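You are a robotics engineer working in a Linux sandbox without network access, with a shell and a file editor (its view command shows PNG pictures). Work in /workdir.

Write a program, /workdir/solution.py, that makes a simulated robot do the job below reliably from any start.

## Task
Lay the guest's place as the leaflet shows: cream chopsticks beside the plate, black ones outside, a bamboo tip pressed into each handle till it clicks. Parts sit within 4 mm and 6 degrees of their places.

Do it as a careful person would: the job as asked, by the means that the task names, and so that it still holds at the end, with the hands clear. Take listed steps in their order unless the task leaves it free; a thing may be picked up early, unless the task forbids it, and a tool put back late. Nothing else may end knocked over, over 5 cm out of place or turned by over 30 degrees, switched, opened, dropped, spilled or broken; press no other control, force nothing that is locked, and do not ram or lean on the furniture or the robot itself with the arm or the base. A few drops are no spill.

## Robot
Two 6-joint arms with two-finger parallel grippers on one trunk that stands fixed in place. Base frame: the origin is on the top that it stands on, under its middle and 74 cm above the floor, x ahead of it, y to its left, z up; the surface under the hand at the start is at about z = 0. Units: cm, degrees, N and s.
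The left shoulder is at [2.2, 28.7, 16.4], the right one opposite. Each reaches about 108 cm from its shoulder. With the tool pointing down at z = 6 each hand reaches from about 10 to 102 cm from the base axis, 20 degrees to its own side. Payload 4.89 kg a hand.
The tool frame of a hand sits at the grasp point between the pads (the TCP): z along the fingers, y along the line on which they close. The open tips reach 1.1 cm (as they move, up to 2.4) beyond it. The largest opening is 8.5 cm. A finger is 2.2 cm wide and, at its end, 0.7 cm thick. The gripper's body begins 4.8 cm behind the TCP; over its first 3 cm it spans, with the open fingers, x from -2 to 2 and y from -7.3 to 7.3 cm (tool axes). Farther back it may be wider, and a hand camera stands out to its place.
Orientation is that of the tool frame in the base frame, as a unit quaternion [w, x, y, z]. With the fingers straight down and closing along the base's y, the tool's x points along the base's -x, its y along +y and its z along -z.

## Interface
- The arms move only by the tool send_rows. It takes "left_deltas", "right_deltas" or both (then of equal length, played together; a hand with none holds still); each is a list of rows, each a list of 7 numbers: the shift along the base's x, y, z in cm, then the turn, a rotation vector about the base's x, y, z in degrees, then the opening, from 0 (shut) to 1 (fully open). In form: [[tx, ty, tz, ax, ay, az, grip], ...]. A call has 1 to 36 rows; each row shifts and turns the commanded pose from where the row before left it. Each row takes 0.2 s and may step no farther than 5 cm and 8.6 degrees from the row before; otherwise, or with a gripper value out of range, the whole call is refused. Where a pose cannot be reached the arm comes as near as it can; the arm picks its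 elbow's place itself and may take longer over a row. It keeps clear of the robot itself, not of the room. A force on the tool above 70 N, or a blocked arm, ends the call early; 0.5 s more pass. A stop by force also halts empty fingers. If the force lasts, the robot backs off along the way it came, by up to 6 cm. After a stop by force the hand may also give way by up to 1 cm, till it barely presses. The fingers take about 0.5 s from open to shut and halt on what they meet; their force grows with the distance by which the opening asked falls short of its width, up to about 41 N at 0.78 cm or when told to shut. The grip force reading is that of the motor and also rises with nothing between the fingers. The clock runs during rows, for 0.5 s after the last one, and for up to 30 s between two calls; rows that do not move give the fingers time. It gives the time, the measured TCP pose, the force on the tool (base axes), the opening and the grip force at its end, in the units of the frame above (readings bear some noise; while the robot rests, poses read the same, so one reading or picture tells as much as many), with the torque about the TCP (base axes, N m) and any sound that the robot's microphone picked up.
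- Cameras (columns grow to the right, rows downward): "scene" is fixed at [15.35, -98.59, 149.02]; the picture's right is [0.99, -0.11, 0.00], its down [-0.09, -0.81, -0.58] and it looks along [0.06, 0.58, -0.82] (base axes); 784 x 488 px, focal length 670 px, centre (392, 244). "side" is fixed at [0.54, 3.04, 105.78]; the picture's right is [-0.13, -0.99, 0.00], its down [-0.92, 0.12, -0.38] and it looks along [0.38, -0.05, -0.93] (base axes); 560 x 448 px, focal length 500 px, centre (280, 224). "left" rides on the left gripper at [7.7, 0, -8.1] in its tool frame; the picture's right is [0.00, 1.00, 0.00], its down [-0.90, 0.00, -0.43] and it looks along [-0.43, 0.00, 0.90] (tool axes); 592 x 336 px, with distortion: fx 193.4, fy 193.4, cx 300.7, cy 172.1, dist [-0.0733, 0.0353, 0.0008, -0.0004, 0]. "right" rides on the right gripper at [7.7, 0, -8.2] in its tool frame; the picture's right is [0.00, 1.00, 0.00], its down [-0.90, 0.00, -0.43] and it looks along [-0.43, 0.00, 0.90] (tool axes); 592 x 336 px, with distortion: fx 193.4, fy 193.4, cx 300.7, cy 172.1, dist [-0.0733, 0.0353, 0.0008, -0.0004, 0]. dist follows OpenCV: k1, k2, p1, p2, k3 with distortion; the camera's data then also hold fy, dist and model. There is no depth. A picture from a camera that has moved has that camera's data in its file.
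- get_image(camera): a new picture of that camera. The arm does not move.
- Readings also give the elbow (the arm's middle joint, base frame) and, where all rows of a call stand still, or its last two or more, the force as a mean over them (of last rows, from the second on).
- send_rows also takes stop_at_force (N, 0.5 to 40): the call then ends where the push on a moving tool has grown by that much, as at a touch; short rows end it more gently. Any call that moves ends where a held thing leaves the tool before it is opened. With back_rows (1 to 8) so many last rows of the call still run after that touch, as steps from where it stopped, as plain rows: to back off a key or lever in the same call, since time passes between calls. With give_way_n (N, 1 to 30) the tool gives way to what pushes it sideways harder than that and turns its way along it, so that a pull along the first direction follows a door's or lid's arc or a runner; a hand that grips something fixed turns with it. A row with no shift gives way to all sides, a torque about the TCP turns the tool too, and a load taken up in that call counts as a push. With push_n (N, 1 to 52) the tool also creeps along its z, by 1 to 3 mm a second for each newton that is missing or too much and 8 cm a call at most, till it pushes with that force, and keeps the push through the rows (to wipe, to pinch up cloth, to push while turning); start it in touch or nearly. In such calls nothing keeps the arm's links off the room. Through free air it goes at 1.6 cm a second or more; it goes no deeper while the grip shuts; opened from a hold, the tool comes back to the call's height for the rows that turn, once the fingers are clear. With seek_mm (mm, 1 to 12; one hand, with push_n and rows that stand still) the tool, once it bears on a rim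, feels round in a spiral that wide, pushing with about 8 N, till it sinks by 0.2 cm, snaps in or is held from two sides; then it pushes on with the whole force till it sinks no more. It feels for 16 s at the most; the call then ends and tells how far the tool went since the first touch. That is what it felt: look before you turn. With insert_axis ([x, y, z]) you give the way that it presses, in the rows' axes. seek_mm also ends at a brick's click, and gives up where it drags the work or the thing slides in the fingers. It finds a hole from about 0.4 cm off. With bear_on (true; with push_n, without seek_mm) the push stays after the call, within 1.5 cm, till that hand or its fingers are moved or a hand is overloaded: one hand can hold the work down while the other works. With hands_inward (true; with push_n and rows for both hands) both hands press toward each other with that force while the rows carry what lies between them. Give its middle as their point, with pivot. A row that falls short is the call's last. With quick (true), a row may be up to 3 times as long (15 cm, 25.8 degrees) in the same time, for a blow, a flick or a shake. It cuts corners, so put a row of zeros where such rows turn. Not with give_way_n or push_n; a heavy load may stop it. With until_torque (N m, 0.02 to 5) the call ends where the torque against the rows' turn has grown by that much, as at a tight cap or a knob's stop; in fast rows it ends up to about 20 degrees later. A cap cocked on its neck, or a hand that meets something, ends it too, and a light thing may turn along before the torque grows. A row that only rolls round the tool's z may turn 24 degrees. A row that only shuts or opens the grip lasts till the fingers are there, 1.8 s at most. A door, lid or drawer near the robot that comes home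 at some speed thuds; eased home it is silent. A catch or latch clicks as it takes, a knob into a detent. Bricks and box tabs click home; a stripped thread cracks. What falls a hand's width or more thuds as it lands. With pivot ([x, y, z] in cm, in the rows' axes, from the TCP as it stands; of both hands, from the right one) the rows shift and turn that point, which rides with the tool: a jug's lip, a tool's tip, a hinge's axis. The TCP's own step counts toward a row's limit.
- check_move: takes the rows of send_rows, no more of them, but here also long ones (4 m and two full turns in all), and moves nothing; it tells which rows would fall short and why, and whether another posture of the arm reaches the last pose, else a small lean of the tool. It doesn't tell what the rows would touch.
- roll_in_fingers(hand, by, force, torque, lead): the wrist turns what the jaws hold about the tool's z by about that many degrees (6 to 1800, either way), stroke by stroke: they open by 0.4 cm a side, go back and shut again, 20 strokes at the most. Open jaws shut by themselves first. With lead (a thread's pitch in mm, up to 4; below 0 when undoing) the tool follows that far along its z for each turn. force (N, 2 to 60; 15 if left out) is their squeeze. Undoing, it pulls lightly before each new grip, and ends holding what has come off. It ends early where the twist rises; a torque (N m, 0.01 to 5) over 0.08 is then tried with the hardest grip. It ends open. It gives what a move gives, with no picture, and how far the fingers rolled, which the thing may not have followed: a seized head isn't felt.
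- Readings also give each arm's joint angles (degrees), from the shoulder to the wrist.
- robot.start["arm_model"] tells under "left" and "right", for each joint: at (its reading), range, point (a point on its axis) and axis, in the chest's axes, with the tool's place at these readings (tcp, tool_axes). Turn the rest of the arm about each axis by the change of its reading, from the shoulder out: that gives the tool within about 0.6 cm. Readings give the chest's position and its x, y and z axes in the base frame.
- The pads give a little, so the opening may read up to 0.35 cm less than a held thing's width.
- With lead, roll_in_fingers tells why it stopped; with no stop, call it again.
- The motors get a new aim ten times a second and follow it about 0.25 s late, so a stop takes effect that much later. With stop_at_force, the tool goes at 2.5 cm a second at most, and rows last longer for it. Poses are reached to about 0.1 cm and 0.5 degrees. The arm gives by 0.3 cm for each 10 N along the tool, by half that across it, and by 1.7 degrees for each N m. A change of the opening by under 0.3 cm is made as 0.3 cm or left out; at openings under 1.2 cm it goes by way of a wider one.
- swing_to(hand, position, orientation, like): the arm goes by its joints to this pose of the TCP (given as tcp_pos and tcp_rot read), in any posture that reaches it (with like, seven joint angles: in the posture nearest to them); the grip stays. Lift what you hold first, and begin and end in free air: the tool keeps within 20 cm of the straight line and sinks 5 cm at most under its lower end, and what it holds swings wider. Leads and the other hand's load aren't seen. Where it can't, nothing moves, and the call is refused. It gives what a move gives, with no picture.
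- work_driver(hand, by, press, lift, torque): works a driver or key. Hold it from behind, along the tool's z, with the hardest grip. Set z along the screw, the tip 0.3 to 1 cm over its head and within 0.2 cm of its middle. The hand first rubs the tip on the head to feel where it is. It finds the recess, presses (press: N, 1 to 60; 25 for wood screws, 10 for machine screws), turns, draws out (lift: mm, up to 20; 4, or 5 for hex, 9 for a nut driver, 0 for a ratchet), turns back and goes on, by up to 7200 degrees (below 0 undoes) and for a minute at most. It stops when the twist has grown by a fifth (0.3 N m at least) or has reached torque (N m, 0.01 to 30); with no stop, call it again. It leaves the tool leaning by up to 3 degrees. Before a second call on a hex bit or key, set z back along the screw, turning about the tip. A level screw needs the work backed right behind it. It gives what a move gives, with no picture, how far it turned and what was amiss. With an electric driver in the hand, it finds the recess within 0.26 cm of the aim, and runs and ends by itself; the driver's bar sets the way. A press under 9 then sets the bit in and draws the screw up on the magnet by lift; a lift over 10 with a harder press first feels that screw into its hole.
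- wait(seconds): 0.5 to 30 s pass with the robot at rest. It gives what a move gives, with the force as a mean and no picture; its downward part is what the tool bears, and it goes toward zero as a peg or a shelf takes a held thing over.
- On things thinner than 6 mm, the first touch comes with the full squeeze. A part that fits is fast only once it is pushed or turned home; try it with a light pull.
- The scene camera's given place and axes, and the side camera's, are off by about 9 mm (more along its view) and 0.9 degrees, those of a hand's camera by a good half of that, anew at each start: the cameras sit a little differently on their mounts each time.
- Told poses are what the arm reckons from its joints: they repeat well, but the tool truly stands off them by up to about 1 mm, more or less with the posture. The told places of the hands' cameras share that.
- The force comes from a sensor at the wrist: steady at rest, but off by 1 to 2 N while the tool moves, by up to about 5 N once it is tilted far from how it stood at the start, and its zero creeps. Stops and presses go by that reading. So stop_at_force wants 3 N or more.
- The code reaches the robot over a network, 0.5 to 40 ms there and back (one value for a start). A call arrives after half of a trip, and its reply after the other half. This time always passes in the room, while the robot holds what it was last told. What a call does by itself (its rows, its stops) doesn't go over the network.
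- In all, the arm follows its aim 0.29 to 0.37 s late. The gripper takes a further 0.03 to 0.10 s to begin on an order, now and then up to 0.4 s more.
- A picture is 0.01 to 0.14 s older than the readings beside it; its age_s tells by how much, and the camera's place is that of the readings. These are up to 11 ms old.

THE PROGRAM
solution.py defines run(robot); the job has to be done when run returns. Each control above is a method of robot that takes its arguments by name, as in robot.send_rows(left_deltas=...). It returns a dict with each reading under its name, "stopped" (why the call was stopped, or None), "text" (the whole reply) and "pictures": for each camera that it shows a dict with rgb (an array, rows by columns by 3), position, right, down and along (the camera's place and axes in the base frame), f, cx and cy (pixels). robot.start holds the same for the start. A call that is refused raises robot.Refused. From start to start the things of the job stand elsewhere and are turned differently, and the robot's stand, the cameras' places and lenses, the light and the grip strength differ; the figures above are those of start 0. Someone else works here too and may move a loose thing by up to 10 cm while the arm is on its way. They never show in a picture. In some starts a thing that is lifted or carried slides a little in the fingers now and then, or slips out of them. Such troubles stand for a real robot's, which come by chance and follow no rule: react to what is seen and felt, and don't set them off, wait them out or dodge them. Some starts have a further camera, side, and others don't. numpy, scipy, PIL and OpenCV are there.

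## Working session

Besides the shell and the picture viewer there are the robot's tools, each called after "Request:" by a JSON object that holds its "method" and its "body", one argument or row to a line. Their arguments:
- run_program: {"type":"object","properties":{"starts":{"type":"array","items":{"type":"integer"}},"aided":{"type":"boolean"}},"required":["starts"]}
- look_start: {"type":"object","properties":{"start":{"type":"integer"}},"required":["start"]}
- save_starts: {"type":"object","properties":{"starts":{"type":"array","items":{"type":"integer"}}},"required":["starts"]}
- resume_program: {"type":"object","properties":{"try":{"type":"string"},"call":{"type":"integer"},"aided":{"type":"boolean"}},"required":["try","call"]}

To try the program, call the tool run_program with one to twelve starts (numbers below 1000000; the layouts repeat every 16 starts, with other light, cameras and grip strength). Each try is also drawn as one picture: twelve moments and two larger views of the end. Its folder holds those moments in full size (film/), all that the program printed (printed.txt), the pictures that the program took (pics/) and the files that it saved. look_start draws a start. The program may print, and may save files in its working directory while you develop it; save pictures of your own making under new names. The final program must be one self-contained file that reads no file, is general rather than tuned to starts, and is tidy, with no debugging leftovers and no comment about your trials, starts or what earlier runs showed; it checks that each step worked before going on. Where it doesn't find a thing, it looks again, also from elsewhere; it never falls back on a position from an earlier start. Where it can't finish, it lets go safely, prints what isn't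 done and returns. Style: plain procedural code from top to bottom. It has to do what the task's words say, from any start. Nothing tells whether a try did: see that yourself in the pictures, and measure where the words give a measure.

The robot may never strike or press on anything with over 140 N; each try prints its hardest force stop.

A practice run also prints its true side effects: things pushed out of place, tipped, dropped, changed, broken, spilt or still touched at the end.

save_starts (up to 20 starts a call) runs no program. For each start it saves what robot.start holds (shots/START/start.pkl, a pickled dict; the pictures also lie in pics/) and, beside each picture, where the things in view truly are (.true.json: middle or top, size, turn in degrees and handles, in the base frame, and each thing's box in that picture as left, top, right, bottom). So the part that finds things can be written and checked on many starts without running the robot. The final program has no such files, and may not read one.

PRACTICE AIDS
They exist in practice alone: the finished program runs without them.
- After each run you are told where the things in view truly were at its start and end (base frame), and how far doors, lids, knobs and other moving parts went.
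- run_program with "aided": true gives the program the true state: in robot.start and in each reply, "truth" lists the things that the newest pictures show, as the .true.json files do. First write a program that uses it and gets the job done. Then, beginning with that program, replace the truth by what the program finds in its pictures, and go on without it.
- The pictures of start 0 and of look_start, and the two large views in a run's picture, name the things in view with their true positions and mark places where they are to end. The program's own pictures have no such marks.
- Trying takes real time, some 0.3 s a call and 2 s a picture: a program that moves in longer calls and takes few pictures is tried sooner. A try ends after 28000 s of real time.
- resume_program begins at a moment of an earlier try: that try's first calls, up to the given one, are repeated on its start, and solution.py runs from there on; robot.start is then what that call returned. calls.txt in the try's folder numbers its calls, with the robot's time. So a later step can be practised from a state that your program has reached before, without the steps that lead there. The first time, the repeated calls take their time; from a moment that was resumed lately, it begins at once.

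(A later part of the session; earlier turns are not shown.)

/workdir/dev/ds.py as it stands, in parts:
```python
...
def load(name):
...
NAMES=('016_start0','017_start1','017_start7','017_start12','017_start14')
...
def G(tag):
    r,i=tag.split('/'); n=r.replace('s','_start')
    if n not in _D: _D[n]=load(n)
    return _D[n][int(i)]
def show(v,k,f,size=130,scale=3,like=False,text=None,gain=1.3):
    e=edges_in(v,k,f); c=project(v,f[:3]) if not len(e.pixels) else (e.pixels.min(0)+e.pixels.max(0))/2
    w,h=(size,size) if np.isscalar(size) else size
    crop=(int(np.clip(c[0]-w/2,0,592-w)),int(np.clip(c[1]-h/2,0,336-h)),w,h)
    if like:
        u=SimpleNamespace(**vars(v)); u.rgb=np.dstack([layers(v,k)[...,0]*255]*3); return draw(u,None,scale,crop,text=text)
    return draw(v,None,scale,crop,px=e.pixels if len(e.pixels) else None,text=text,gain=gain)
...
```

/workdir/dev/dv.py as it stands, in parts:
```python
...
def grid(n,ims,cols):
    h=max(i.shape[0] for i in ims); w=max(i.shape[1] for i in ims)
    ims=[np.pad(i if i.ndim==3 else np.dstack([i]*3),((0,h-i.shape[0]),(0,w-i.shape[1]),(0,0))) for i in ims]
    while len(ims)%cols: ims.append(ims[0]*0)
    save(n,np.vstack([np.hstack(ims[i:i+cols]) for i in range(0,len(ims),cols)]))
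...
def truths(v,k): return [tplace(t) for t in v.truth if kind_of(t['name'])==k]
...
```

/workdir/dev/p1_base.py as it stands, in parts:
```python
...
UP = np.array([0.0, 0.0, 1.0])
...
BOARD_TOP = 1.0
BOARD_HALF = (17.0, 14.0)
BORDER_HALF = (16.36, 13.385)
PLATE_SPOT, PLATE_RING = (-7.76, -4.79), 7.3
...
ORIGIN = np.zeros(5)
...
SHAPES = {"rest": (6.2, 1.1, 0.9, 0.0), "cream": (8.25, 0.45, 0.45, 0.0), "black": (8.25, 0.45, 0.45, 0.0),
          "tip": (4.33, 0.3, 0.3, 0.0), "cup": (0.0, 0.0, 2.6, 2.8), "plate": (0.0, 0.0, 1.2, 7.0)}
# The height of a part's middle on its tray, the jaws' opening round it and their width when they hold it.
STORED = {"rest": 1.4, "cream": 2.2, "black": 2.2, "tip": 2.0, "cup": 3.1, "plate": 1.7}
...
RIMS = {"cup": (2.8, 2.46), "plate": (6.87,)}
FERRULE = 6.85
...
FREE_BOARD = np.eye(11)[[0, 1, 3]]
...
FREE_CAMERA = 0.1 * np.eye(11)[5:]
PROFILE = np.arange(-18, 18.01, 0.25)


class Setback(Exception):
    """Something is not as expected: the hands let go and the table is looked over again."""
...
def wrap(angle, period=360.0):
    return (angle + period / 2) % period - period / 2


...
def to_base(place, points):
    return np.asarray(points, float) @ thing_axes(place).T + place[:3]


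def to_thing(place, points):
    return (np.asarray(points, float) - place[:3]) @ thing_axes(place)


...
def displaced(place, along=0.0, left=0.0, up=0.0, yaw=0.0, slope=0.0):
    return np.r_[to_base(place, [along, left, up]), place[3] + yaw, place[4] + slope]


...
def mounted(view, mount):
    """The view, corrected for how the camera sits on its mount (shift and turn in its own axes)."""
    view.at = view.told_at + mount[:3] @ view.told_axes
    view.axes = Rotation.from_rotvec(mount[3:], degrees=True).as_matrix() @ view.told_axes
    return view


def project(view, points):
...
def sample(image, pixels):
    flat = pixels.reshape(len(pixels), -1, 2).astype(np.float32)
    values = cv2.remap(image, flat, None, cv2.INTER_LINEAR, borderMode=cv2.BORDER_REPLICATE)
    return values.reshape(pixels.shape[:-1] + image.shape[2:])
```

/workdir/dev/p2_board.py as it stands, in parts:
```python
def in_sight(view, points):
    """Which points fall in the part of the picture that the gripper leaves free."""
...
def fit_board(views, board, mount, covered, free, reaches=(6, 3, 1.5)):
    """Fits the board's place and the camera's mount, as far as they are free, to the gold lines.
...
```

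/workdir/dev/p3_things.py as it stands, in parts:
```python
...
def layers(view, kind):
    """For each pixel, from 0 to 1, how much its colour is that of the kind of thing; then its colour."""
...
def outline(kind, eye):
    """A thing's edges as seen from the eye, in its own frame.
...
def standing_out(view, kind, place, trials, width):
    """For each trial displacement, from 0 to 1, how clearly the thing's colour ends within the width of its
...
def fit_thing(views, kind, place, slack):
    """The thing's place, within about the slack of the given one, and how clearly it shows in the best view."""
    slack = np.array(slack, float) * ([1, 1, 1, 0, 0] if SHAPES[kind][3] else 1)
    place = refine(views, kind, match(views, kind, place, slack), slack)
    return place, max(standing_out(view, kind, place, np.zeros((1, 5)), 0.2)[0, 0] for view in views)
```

View /workdir/view/a.png

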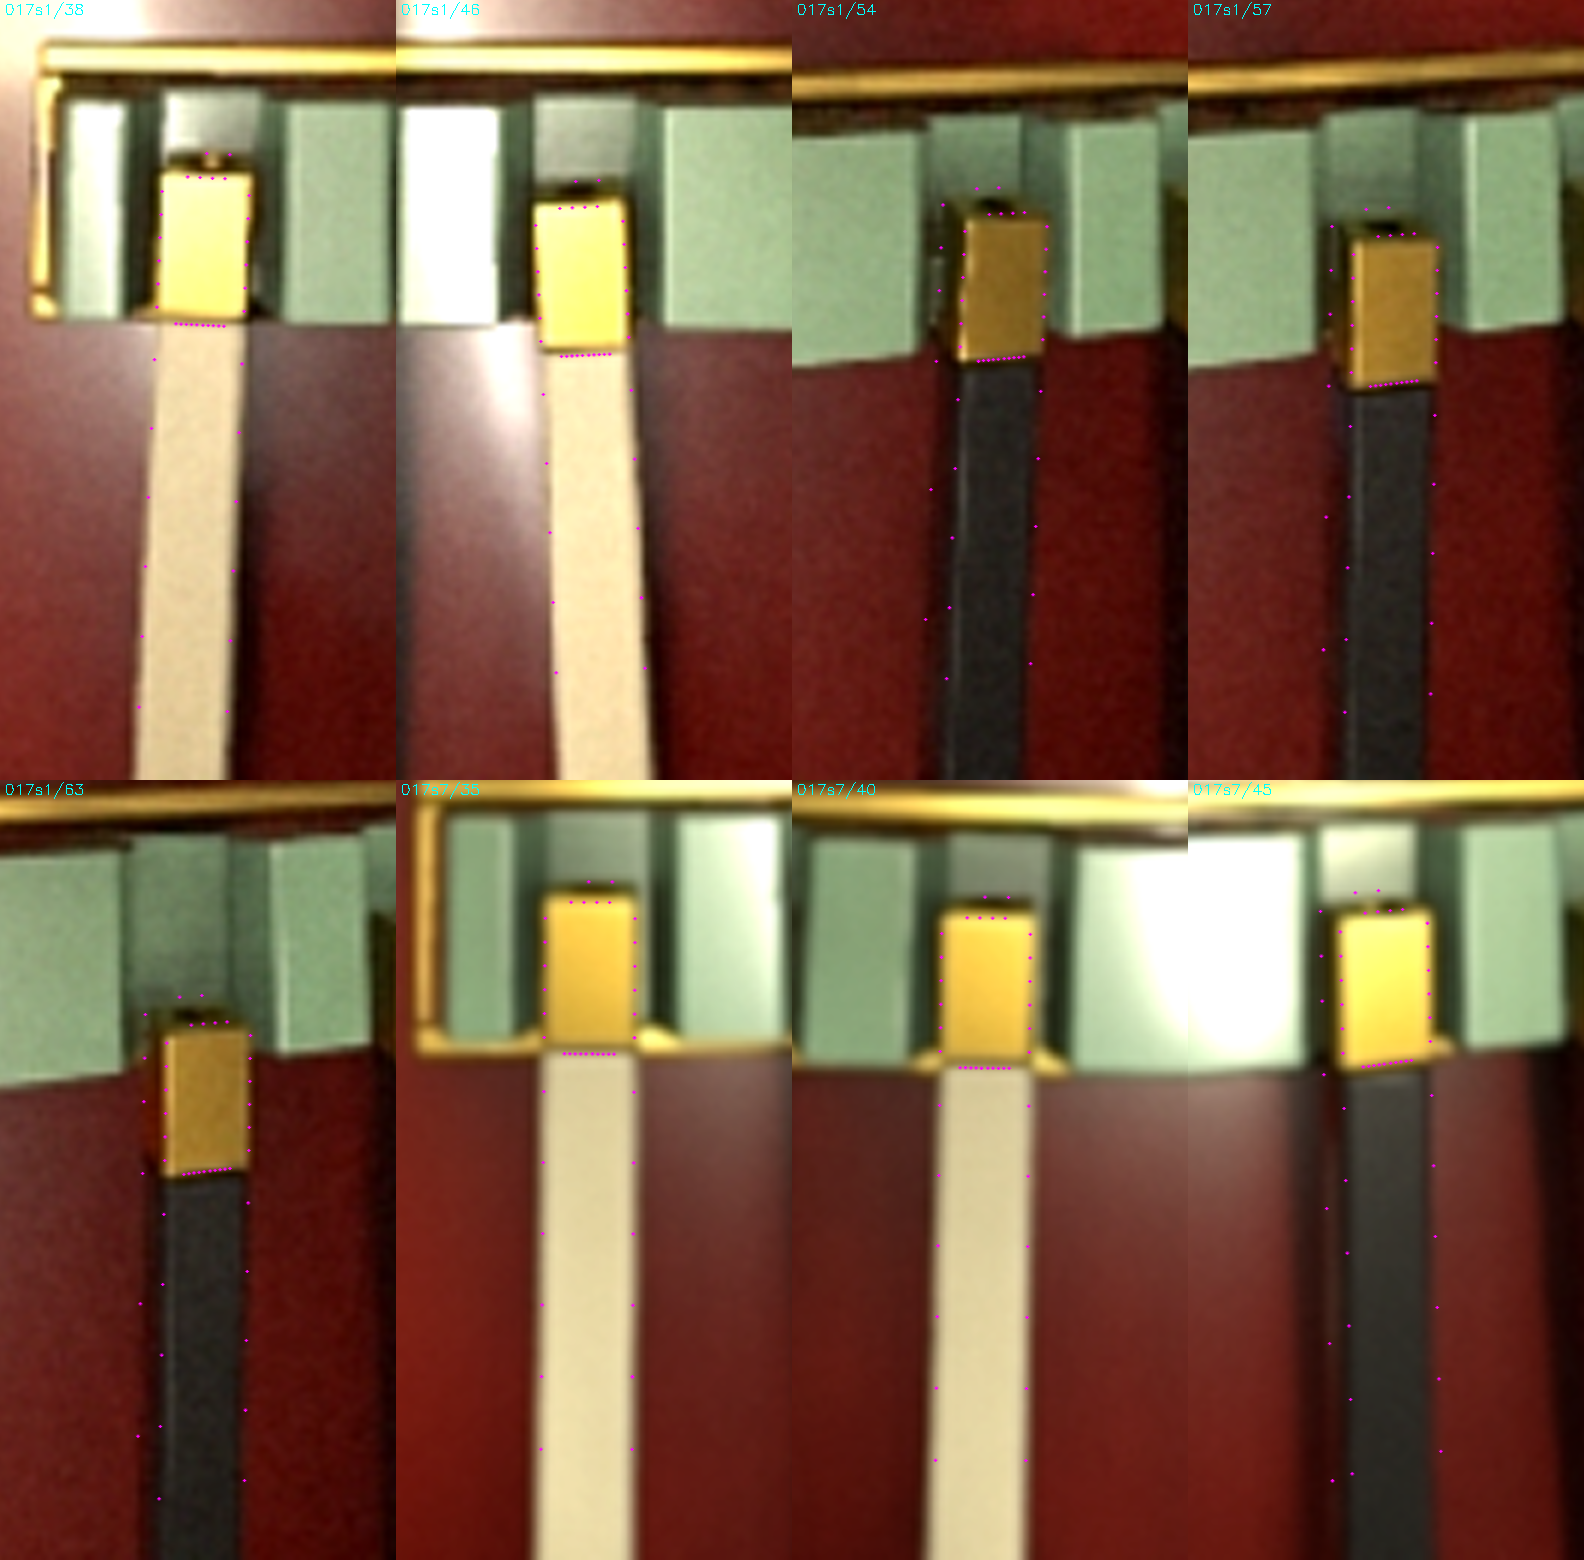

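```bash
cd /workdir/dev; python3 - <<'E'
s=open('p1_base.py').read()
s=s.replace('''"plate": (0.0, 0.0, 1.2, 7.0)}''','''"plate": (0.0, 0.0, 1.2, 7.0),
          "board": (17.0, 14.0, 0.0, 0.0)}''').replace("BOARD_HALF = (17.0, 14.0)\n","")
s=s.replace('''PROFILE = np.arange(-18, 18.01, 0.25)
''','''PROFILE = np.arange(-18, 18.01, 0.25)
CELL = 0.25
GROUND = np.stack(np.meshgrid(np.arange(0, 72, CELL), np.arange(-66, 66, CELL), [0.0], indexing="ij"), -1)[:, :, 0]
''')
open('p1_base.py','w').write(s)
E
cat > p4_search.py <<'E'


# ---------------------------------------------------------------- searching

def likeness_at(view, kind, points):
    return sample(layers(view, kind), project(view, points))[..., 0] * in_sight(view, points)


def outside(kind, place, points):
    """How far the points lie outside the thing's footprint, and whether they lie beyond one of its ends."""
    length, width, _, radius = SHAPES[kind]
    along, across = np.abs(np.moveaxis(to_thing(place, points), -1, 0)[:2])
    return np.hypot(np.maximum(along - length, 0), np.maximum(across - width, 0)) - radius, along > length


def search(view, kind, height, count, free=True):
    """Rough places, the likeliest first, where a thing of the kind may lie at that height on the free ground."""
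    length, width, top, radius = SHAPES[kind]
    ground = (likeness_at(view, kind, GROUND + (height + top) * UP) * free).astype(np.float32)
    span = CELL * np.arange(-(cells := int((np.hypot(length, width) + radius + 1) / CELL)), cells + 1)
    patch = np.stack(np.meshgrid(span, span, [0.0], indexing="ij"), -1)[:, :, 0]
    best, yaws = np.zeros(ground.shape), np.zeros(ground.shape)
    for yaw in range(0, 180, 4) if length else (0,):
        gap, beyond = outside(kind, displaced(ORIGIN, yaw=yaw), patch)
        body, band = gap <= 0, ((gap > 0.1) & (gap < 0.7)) * (1 + beyond * length / (width + 1))
        score = cv2.filter2D(ground, -1, (body / body.sum() - band / band.sum()).astype(np.float32))
        yaws[score > best] = yaw
        best = np.maximum(best, score)
    places = []
    while len(places) < count and best.max() > 0.12:
        cell = np.unravel_index(best.argmax(), best.shape)
        places.append(np.r_[GROUND[cell][:2], height, yaws[cell], 0.0])
        best[outside(kind, places[-1], GROUND)[0] < 1.2] = 0
    return places


def facing(view, kind, place):
    """Above zero if a handle's ferrule, or a tip's thick end, is where the place has it."""
    colour, first, last, width = ("tip", -3.0, -0.5, 0.5) if kind == "tip" else ("brass", FERRULE + 0.3, 8.0, 0.2)
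    patch = np.array([(x, y, 0.45 * (kind != "tip")) for x in np.linspace(first, last, 8) for y in np.linspace(-width, width, 7)])
    here, opposite = (to_base(place, patch * [end, 1, 1]) for end in (1, -1))
    if not in_sight(view, np.vstack([here, opposite])).all():
        return 0.0
    return likeness_at(view, colour, here).mean() - likeness_at(view, colour, opposite).mean()


def find_leaflet(view, board):
    """The leaflet's foot: the long edge behind the board at which the grey table turns to white paper."""
    line = np.outer(np.arange(-19, 19.1, 0.5), [0, 1, 0])
    feet = [np.array([x, board[1], 0, yaw, 0]) for x in np.arange(board[0] + 15, 70, CELL) for yaw in range(-8, 9)]
    near, far = (likeness_at(view, "cream", np.array([to_base(foot, line + [step, 0, 0]) for foot in feet])) for step in (-0.6, 0.6))
    return feet[np.median(far - near, 1).argmax()]
E
cat > t10.py <<'E'
from ds import *
res={}
for n in NAMES:
    vs=load(n)
    sv=[v for v in vs if v.by[0] in ('see','survey') and v.aim[2]>18]
    if n.endswith('12'): sv=sv[:4]
    if n.endswith('14'): sv=sv[:3]+sv[-3:]
    for v in sv:
        b=[t for u in vs for t in truths(u,'board')][0] if not truths(v,'board') else truths(v,'board')[0]
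        lf=[t for u in vs for t in u.truth if 'leaflet' in t['name']][0]; foot=lf['centre'][0]-9.65
        if v.aim[2]>35:
            t0=time.time(); c=search(v,'board',1.0,1)[0]
            r=[fit_board([v],displaced(c,yaw=f),np.zeros(6),(),FREE_BOARD,(10,6,3,1.5)) for f in (0,180)]; mounted(v,v.mount)
            print(v.tag,'board',c-b,[(x[0][[0,1,3]]-b[[0,1,3]],x[2]) for x in r],'leaf',find_leaflet(v,b)[[0,3]],round(foot,1),lf['yaw']+90,round(time.time()-t0,1))
        for k in STORED:
            t0=time.time()
            for c in search(v,k,STORED[k],{'tip':12,'cream':5,'black':6}.get(k,3),GROUND[...,0]<foot+1):
                fits=[fit_thing([v],k,displaced(c,yaw=f),(1.5,1.5 if k in RIMS else 0.6,0,4,0)) for f in ((0,180) if k in('tip','cream','black') else (0,))]
                fc=[facing(v,k,f[0]) if len(fits)>1 else 0 for f in fits]; j=int(np.argmax(fc)); p,s=fits[j]
                vis=in_sight(v,to_base(p,outline(k,to_thing(p,v.at))[0])).mean()
                ts=truths(v,k); d=min([np.hypot(*(t-p)[:2]) for t in ts],default=99)
                ok=d<1.2; t=min(ts,key=lambda t:np.hypot(*(t-p)[:2])) if ts else p
                res.setdefault((k,ok),[]).append((v.tag,s,standing_out(v,k,p,np.zeros((1,5)),0.1)[1,0],vis,fc[j],d,abs(wrap(p[3]-t[3]))>90 and len(fits)>1,p))
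pickle.dump(res,open('/tmp/res.pkl','wb'))
for (k,ok),r in sorted(res.items()):
    r=[x for x in r if x[3]>0.8]
    a=np.array([x[1:7] for x in r],float)
    q=[0,10,50] if ok else [50,90,100]
    print(k,ok,len(r),'like',np.percentile(a[:,0],q),'edge',np.percentile(a[:,1],q),'facing',np.percentile(a[:,3],q),'flipped',a[:,5].sum() if ok else '', 'd',np.percentile(a[:,4],[50,90]) if ok else '')
E
time python3 t10.py
```

```text
016s0/0 board [  0.05   0.1    0.   182.     0.  ] [(array([ -0.55,  -0.13, 180.25]), 143), (array([ -0.55,  -0.08, 360.31]), 223)] leaf [49.2  0. ] 49.0 0.0 0.6
016s0/4 board [  0.05  -0.15   0.   182.     0.  ] [(array([ -0.  ,   0.13, 180.19]), 125), (array([  0.02,   0.21, 360.22]), 219)] leaf [48.95  1.  ] 49.0 0.0 0.5
017s1/0 board [  0.2   0.    0.  181.    0. ] [(array([ -0.19,   0.25, 180.03]), 177), (array([ -0.21,   0.25, 360.03]), 295)] leaf [54.55  1.  ] 54.4 1.0 0.5
017s1/15 board [  0.2   0.    0.  181.    0. ] [(array([ -0.2 ,   0.26, 180.01]), 171), (array([ -0.21,   0.27, 360.02]), 292)] leaf [54.3  0. ] 54.4 1.0 0.6
017s1/64 board [  0.1   0.    0.  181.    0. ] [(array([ -0.28,   0.25, 180.  ]), 161), (array([ -0.29,   0.26, 359.98]), 264)] leaf [54.4  1. ] 54.4 1.0 0.6
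017s1/73 board [  0.1   0.    0.  181.    0. ] [(array([ -0.28,   0.23, 180.03]), 173), (array([ -0.3 ,   0.24, 360.  ]), 279)] leaf [54.4  1. ] 54.4 1.0 0.5
017s1/82 board [  0.1   0.    0.  181.    0. ] [(array([ -0.3 ,   0.21, 180.  ]), 171), (array([ -0.31,   0.22, 360.  ]), 274)] leaf [54.4  1. ] 54.4 1.0 0.5
017s1/91 board [  0.1   0.    0.  181.    0. ] [(array([ -0.26,   0.22, 179.95]), 171), (array([ -0.27,   0.22, 359.96]), 272)] leaf [54.65  1.  ] 54.4 1.0 0.5
017s1/108 board [  0.1   0.    0.  181.    0. ] [(array([ -0.29,   0.24, 179.97]), 173), (array([ -0.3 ,   0.25, 359.97]), 273)] leaf [54.4  1. ] 54.4 1.0 0.5
017s1/116 board [  0.05   0.     0.   181.     0.  ] [(array([ -0.23,   0.24, 179.84]), 161), (array([ -0.24,   0.23, 359.83]), 253)] leaf [54.7  1. ] 54.4 1.0 0.5
017s7/0 board [ 0.  -0.2  0.  -1.   0. ] [(array([-0.5 , -0.22, -0.43]), 105), (array([ -0.53,  -0.34, 179.62]), 83)] leaf [56. -4.] 55.9 -4.0 0.6
017s7/24 board [ 0.  -0.2  0.  -1.   0. ] [(array([ 0.21, -0.26,  0.14]), 99), (array([ -0.53,  -0.31, 179.65]), 78)] leaf [56. -4.] 55.9 -4.0 0.6
017s7/47 board [ 0.15  0.05  0.   -1.    0.  ] [(array([-0.5 , -0.23, -0.29]), 112), (array([ -0.4 ,   0.35, 179.8 ]), 97)] leaf [56.1 -4. ] 55.9 -4.0 0.6
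017s7/53 board [-0.1 -0.2  0.  -1.   0. ] [(array([-0.53, -0.21, -0.31]), 102), (array([ -0.56,  -0.33, 179.68]), 78)] leaf [56.1 -5. ] 55.9 -4.0 0.6
017s7/59 board [ 0.15  0.05  0.   -1.    0.  ] [(array([-0.5, -0.2, -0.3]), 109), (array([ -0.39,   0.38, 179.82]), 97)] leaf [56.1 -5. ] 55.9 -4.0 0.6
017s7/65 board [ 0.15  0.05  0.   -1.    0.  ] [(array([-0.5 , -0.17, -0.3 ]), 105), (array([ -0.39,   0.42, 179.84]), 97)] leaf [56.1 -4. ] 55.9 -4.0 0.6
017s7/71 board [ 0.15  0.05  0.   -1.    0.  ] [(array([-0.5 , -0.21, -0.33]), 111), (array([ -0.39,   0.38, 179.79]), 99)] leaf [56.1 -4. ] 55.9 -4.0 0.6
017s7/77 board [ 0.15  0.05  0.   -1.    0.  ] [(array([-0.49, -0.21, -0.33]), 110), (array([ -0.38,   0.38, 179.79]), 97)] leaf [56.1 -5. ] 55.9 -4.0 0.6
017s12/0 board [  0.05  -0.05   0.   178.     0.  ] [(array([  0.1 ,   0.21, 179.27]), 142), (array([  0.06,   0.28, 359.21]), 210)] leaf [49.45  3.  ] 49.4 3.0 0.5
017s12/9 board [  0.05  -0.05   0.   178.     0.  ] [(array([  0.1 ,   0.22, 179.15]), 137), (array([  0.06,   0.29, 359.21]), 191)] leaf [49.45  3.  ] 49.4 3.0 0.5
017s14/0 board [ 0.25 -0.05  0.   -2.    0.  ] [(array([ 0.29, -0.02, -0.4 ]), 248), (array([  0.32,   0.03, 179.53]), 131)] leaf [56.75  0.  ] 56.4 0.0 0.6
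017s14/52 board [ 0.25 -0.05  0.   -2.    0.  ] [(array([ 0.3 , -0.06, -0.39]), 242), (array([  0.33,   0.01, 179.5 ]), 129)] leaf [56.5  0. ] 56.4 0.0 0.5
black False 318 like [0.08 0.35 0.54] edge [0.24 0.54 0.6 ] facing [0.01 0.06 0.28] flipped  d 
black True 30 like [0.17 0.18 0.29] edge [0.45 0.47 0.52] facing [0.   0.19 0.7 ] flipped 0.0 d [0.21 0.87]
cream False 205 like [0.02 0.14 0.31] edge [0.28 0.47 0.53] facing [0.   0.16 0.39] flipped  d 
cream True 57 like [0.23 0.41 0.62] edge [0.65 0.7  0.72] facing [0.01 0.03 0.63] flipped 4.0 d [0.19 0.54]
cup False 68 like [0.08 0.22 0.3 ] edge [0.28 0.35 0.44] facing [0. 0. 0.] flipped  d 
cup True 41 like [0.5  0.61 0.7 ] edge [0.61 0.65 0.74] facing [0. 0. 0.] flipped 0.0 d [0.16 0.27]
plate False 62 like [0.06 0.13 0.16] edge [0.23 0.33 0.35] facing [0. 0. 0.] flipped  d 
plate True 41 like [0.35 0.43 0.6 ] edge [0.67 0.72 0.8 ] facing [0. 0. 0.] flipped 0.0 d [0.34 0.53]
rest False 165 like [0.2  0.4  0.54] edge [0.27 0.35 0.46] facing [0. 0. 0.] flipped  d 
rest True 14 like [0.49 0.51 0.6 ] edge [0.53 0.53 0.59] facing [0. 0. 0.] flipped 0.0 d [0.27 0.46]
tip False 534 like [0.21 0.39 0.66] edge [0.48 0.6  0.75] facing [0.1  0.37 0.66] flipped  d 
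tip True 126 like [0.17 0.32 0.44] edge [0.37 0.46 0.66] facing [0.   0.06 0.12] flipped 0.0 d [0.16 0.29]
real	4m12.314s
user	6m56.465s
sys	0m6.310s
```

```bash
cd /workdir/dev; cat > t11.py <<'E'
from ds import *
res=pickle.load(open('/tmp/res.pkl','rb'))
ims=[]
for k,ok,n in (('black',False,8),('tip',False,16),('rest',False,4),('cream',False,2),('black',True,3),('tip',True,5),('cream',True,2)):
    r=[x for x in res[k,ok] if x[3]>0.8]; r.sort(key=lambda x:(x[1]+x[2])*(1 if ok else -1))
    seen=[];c=0
    for x in r:
        key=(x[0].split('/')[0],x[7][:2])
        if any(s[0]==key[0] and np.hypot(*(s[1]-key[1]))<3 for s in seen): continue
        seen.append(key); v=G(x[0]); im=show(v,k,x[7],110,2,text=f'{x[0]} {k} {"T" if ok else "F"}'); cv2.putText(im,f'{x[1]:.2f} {x[2]:.2f} {x[4]:.2f}',(4,212),0,0.5,(255,255,0),1); ims.append(im); c+=1
        if c==n: break
grid('a',ims,8)
E
python3 t11.py
```

```text
(no output)
```

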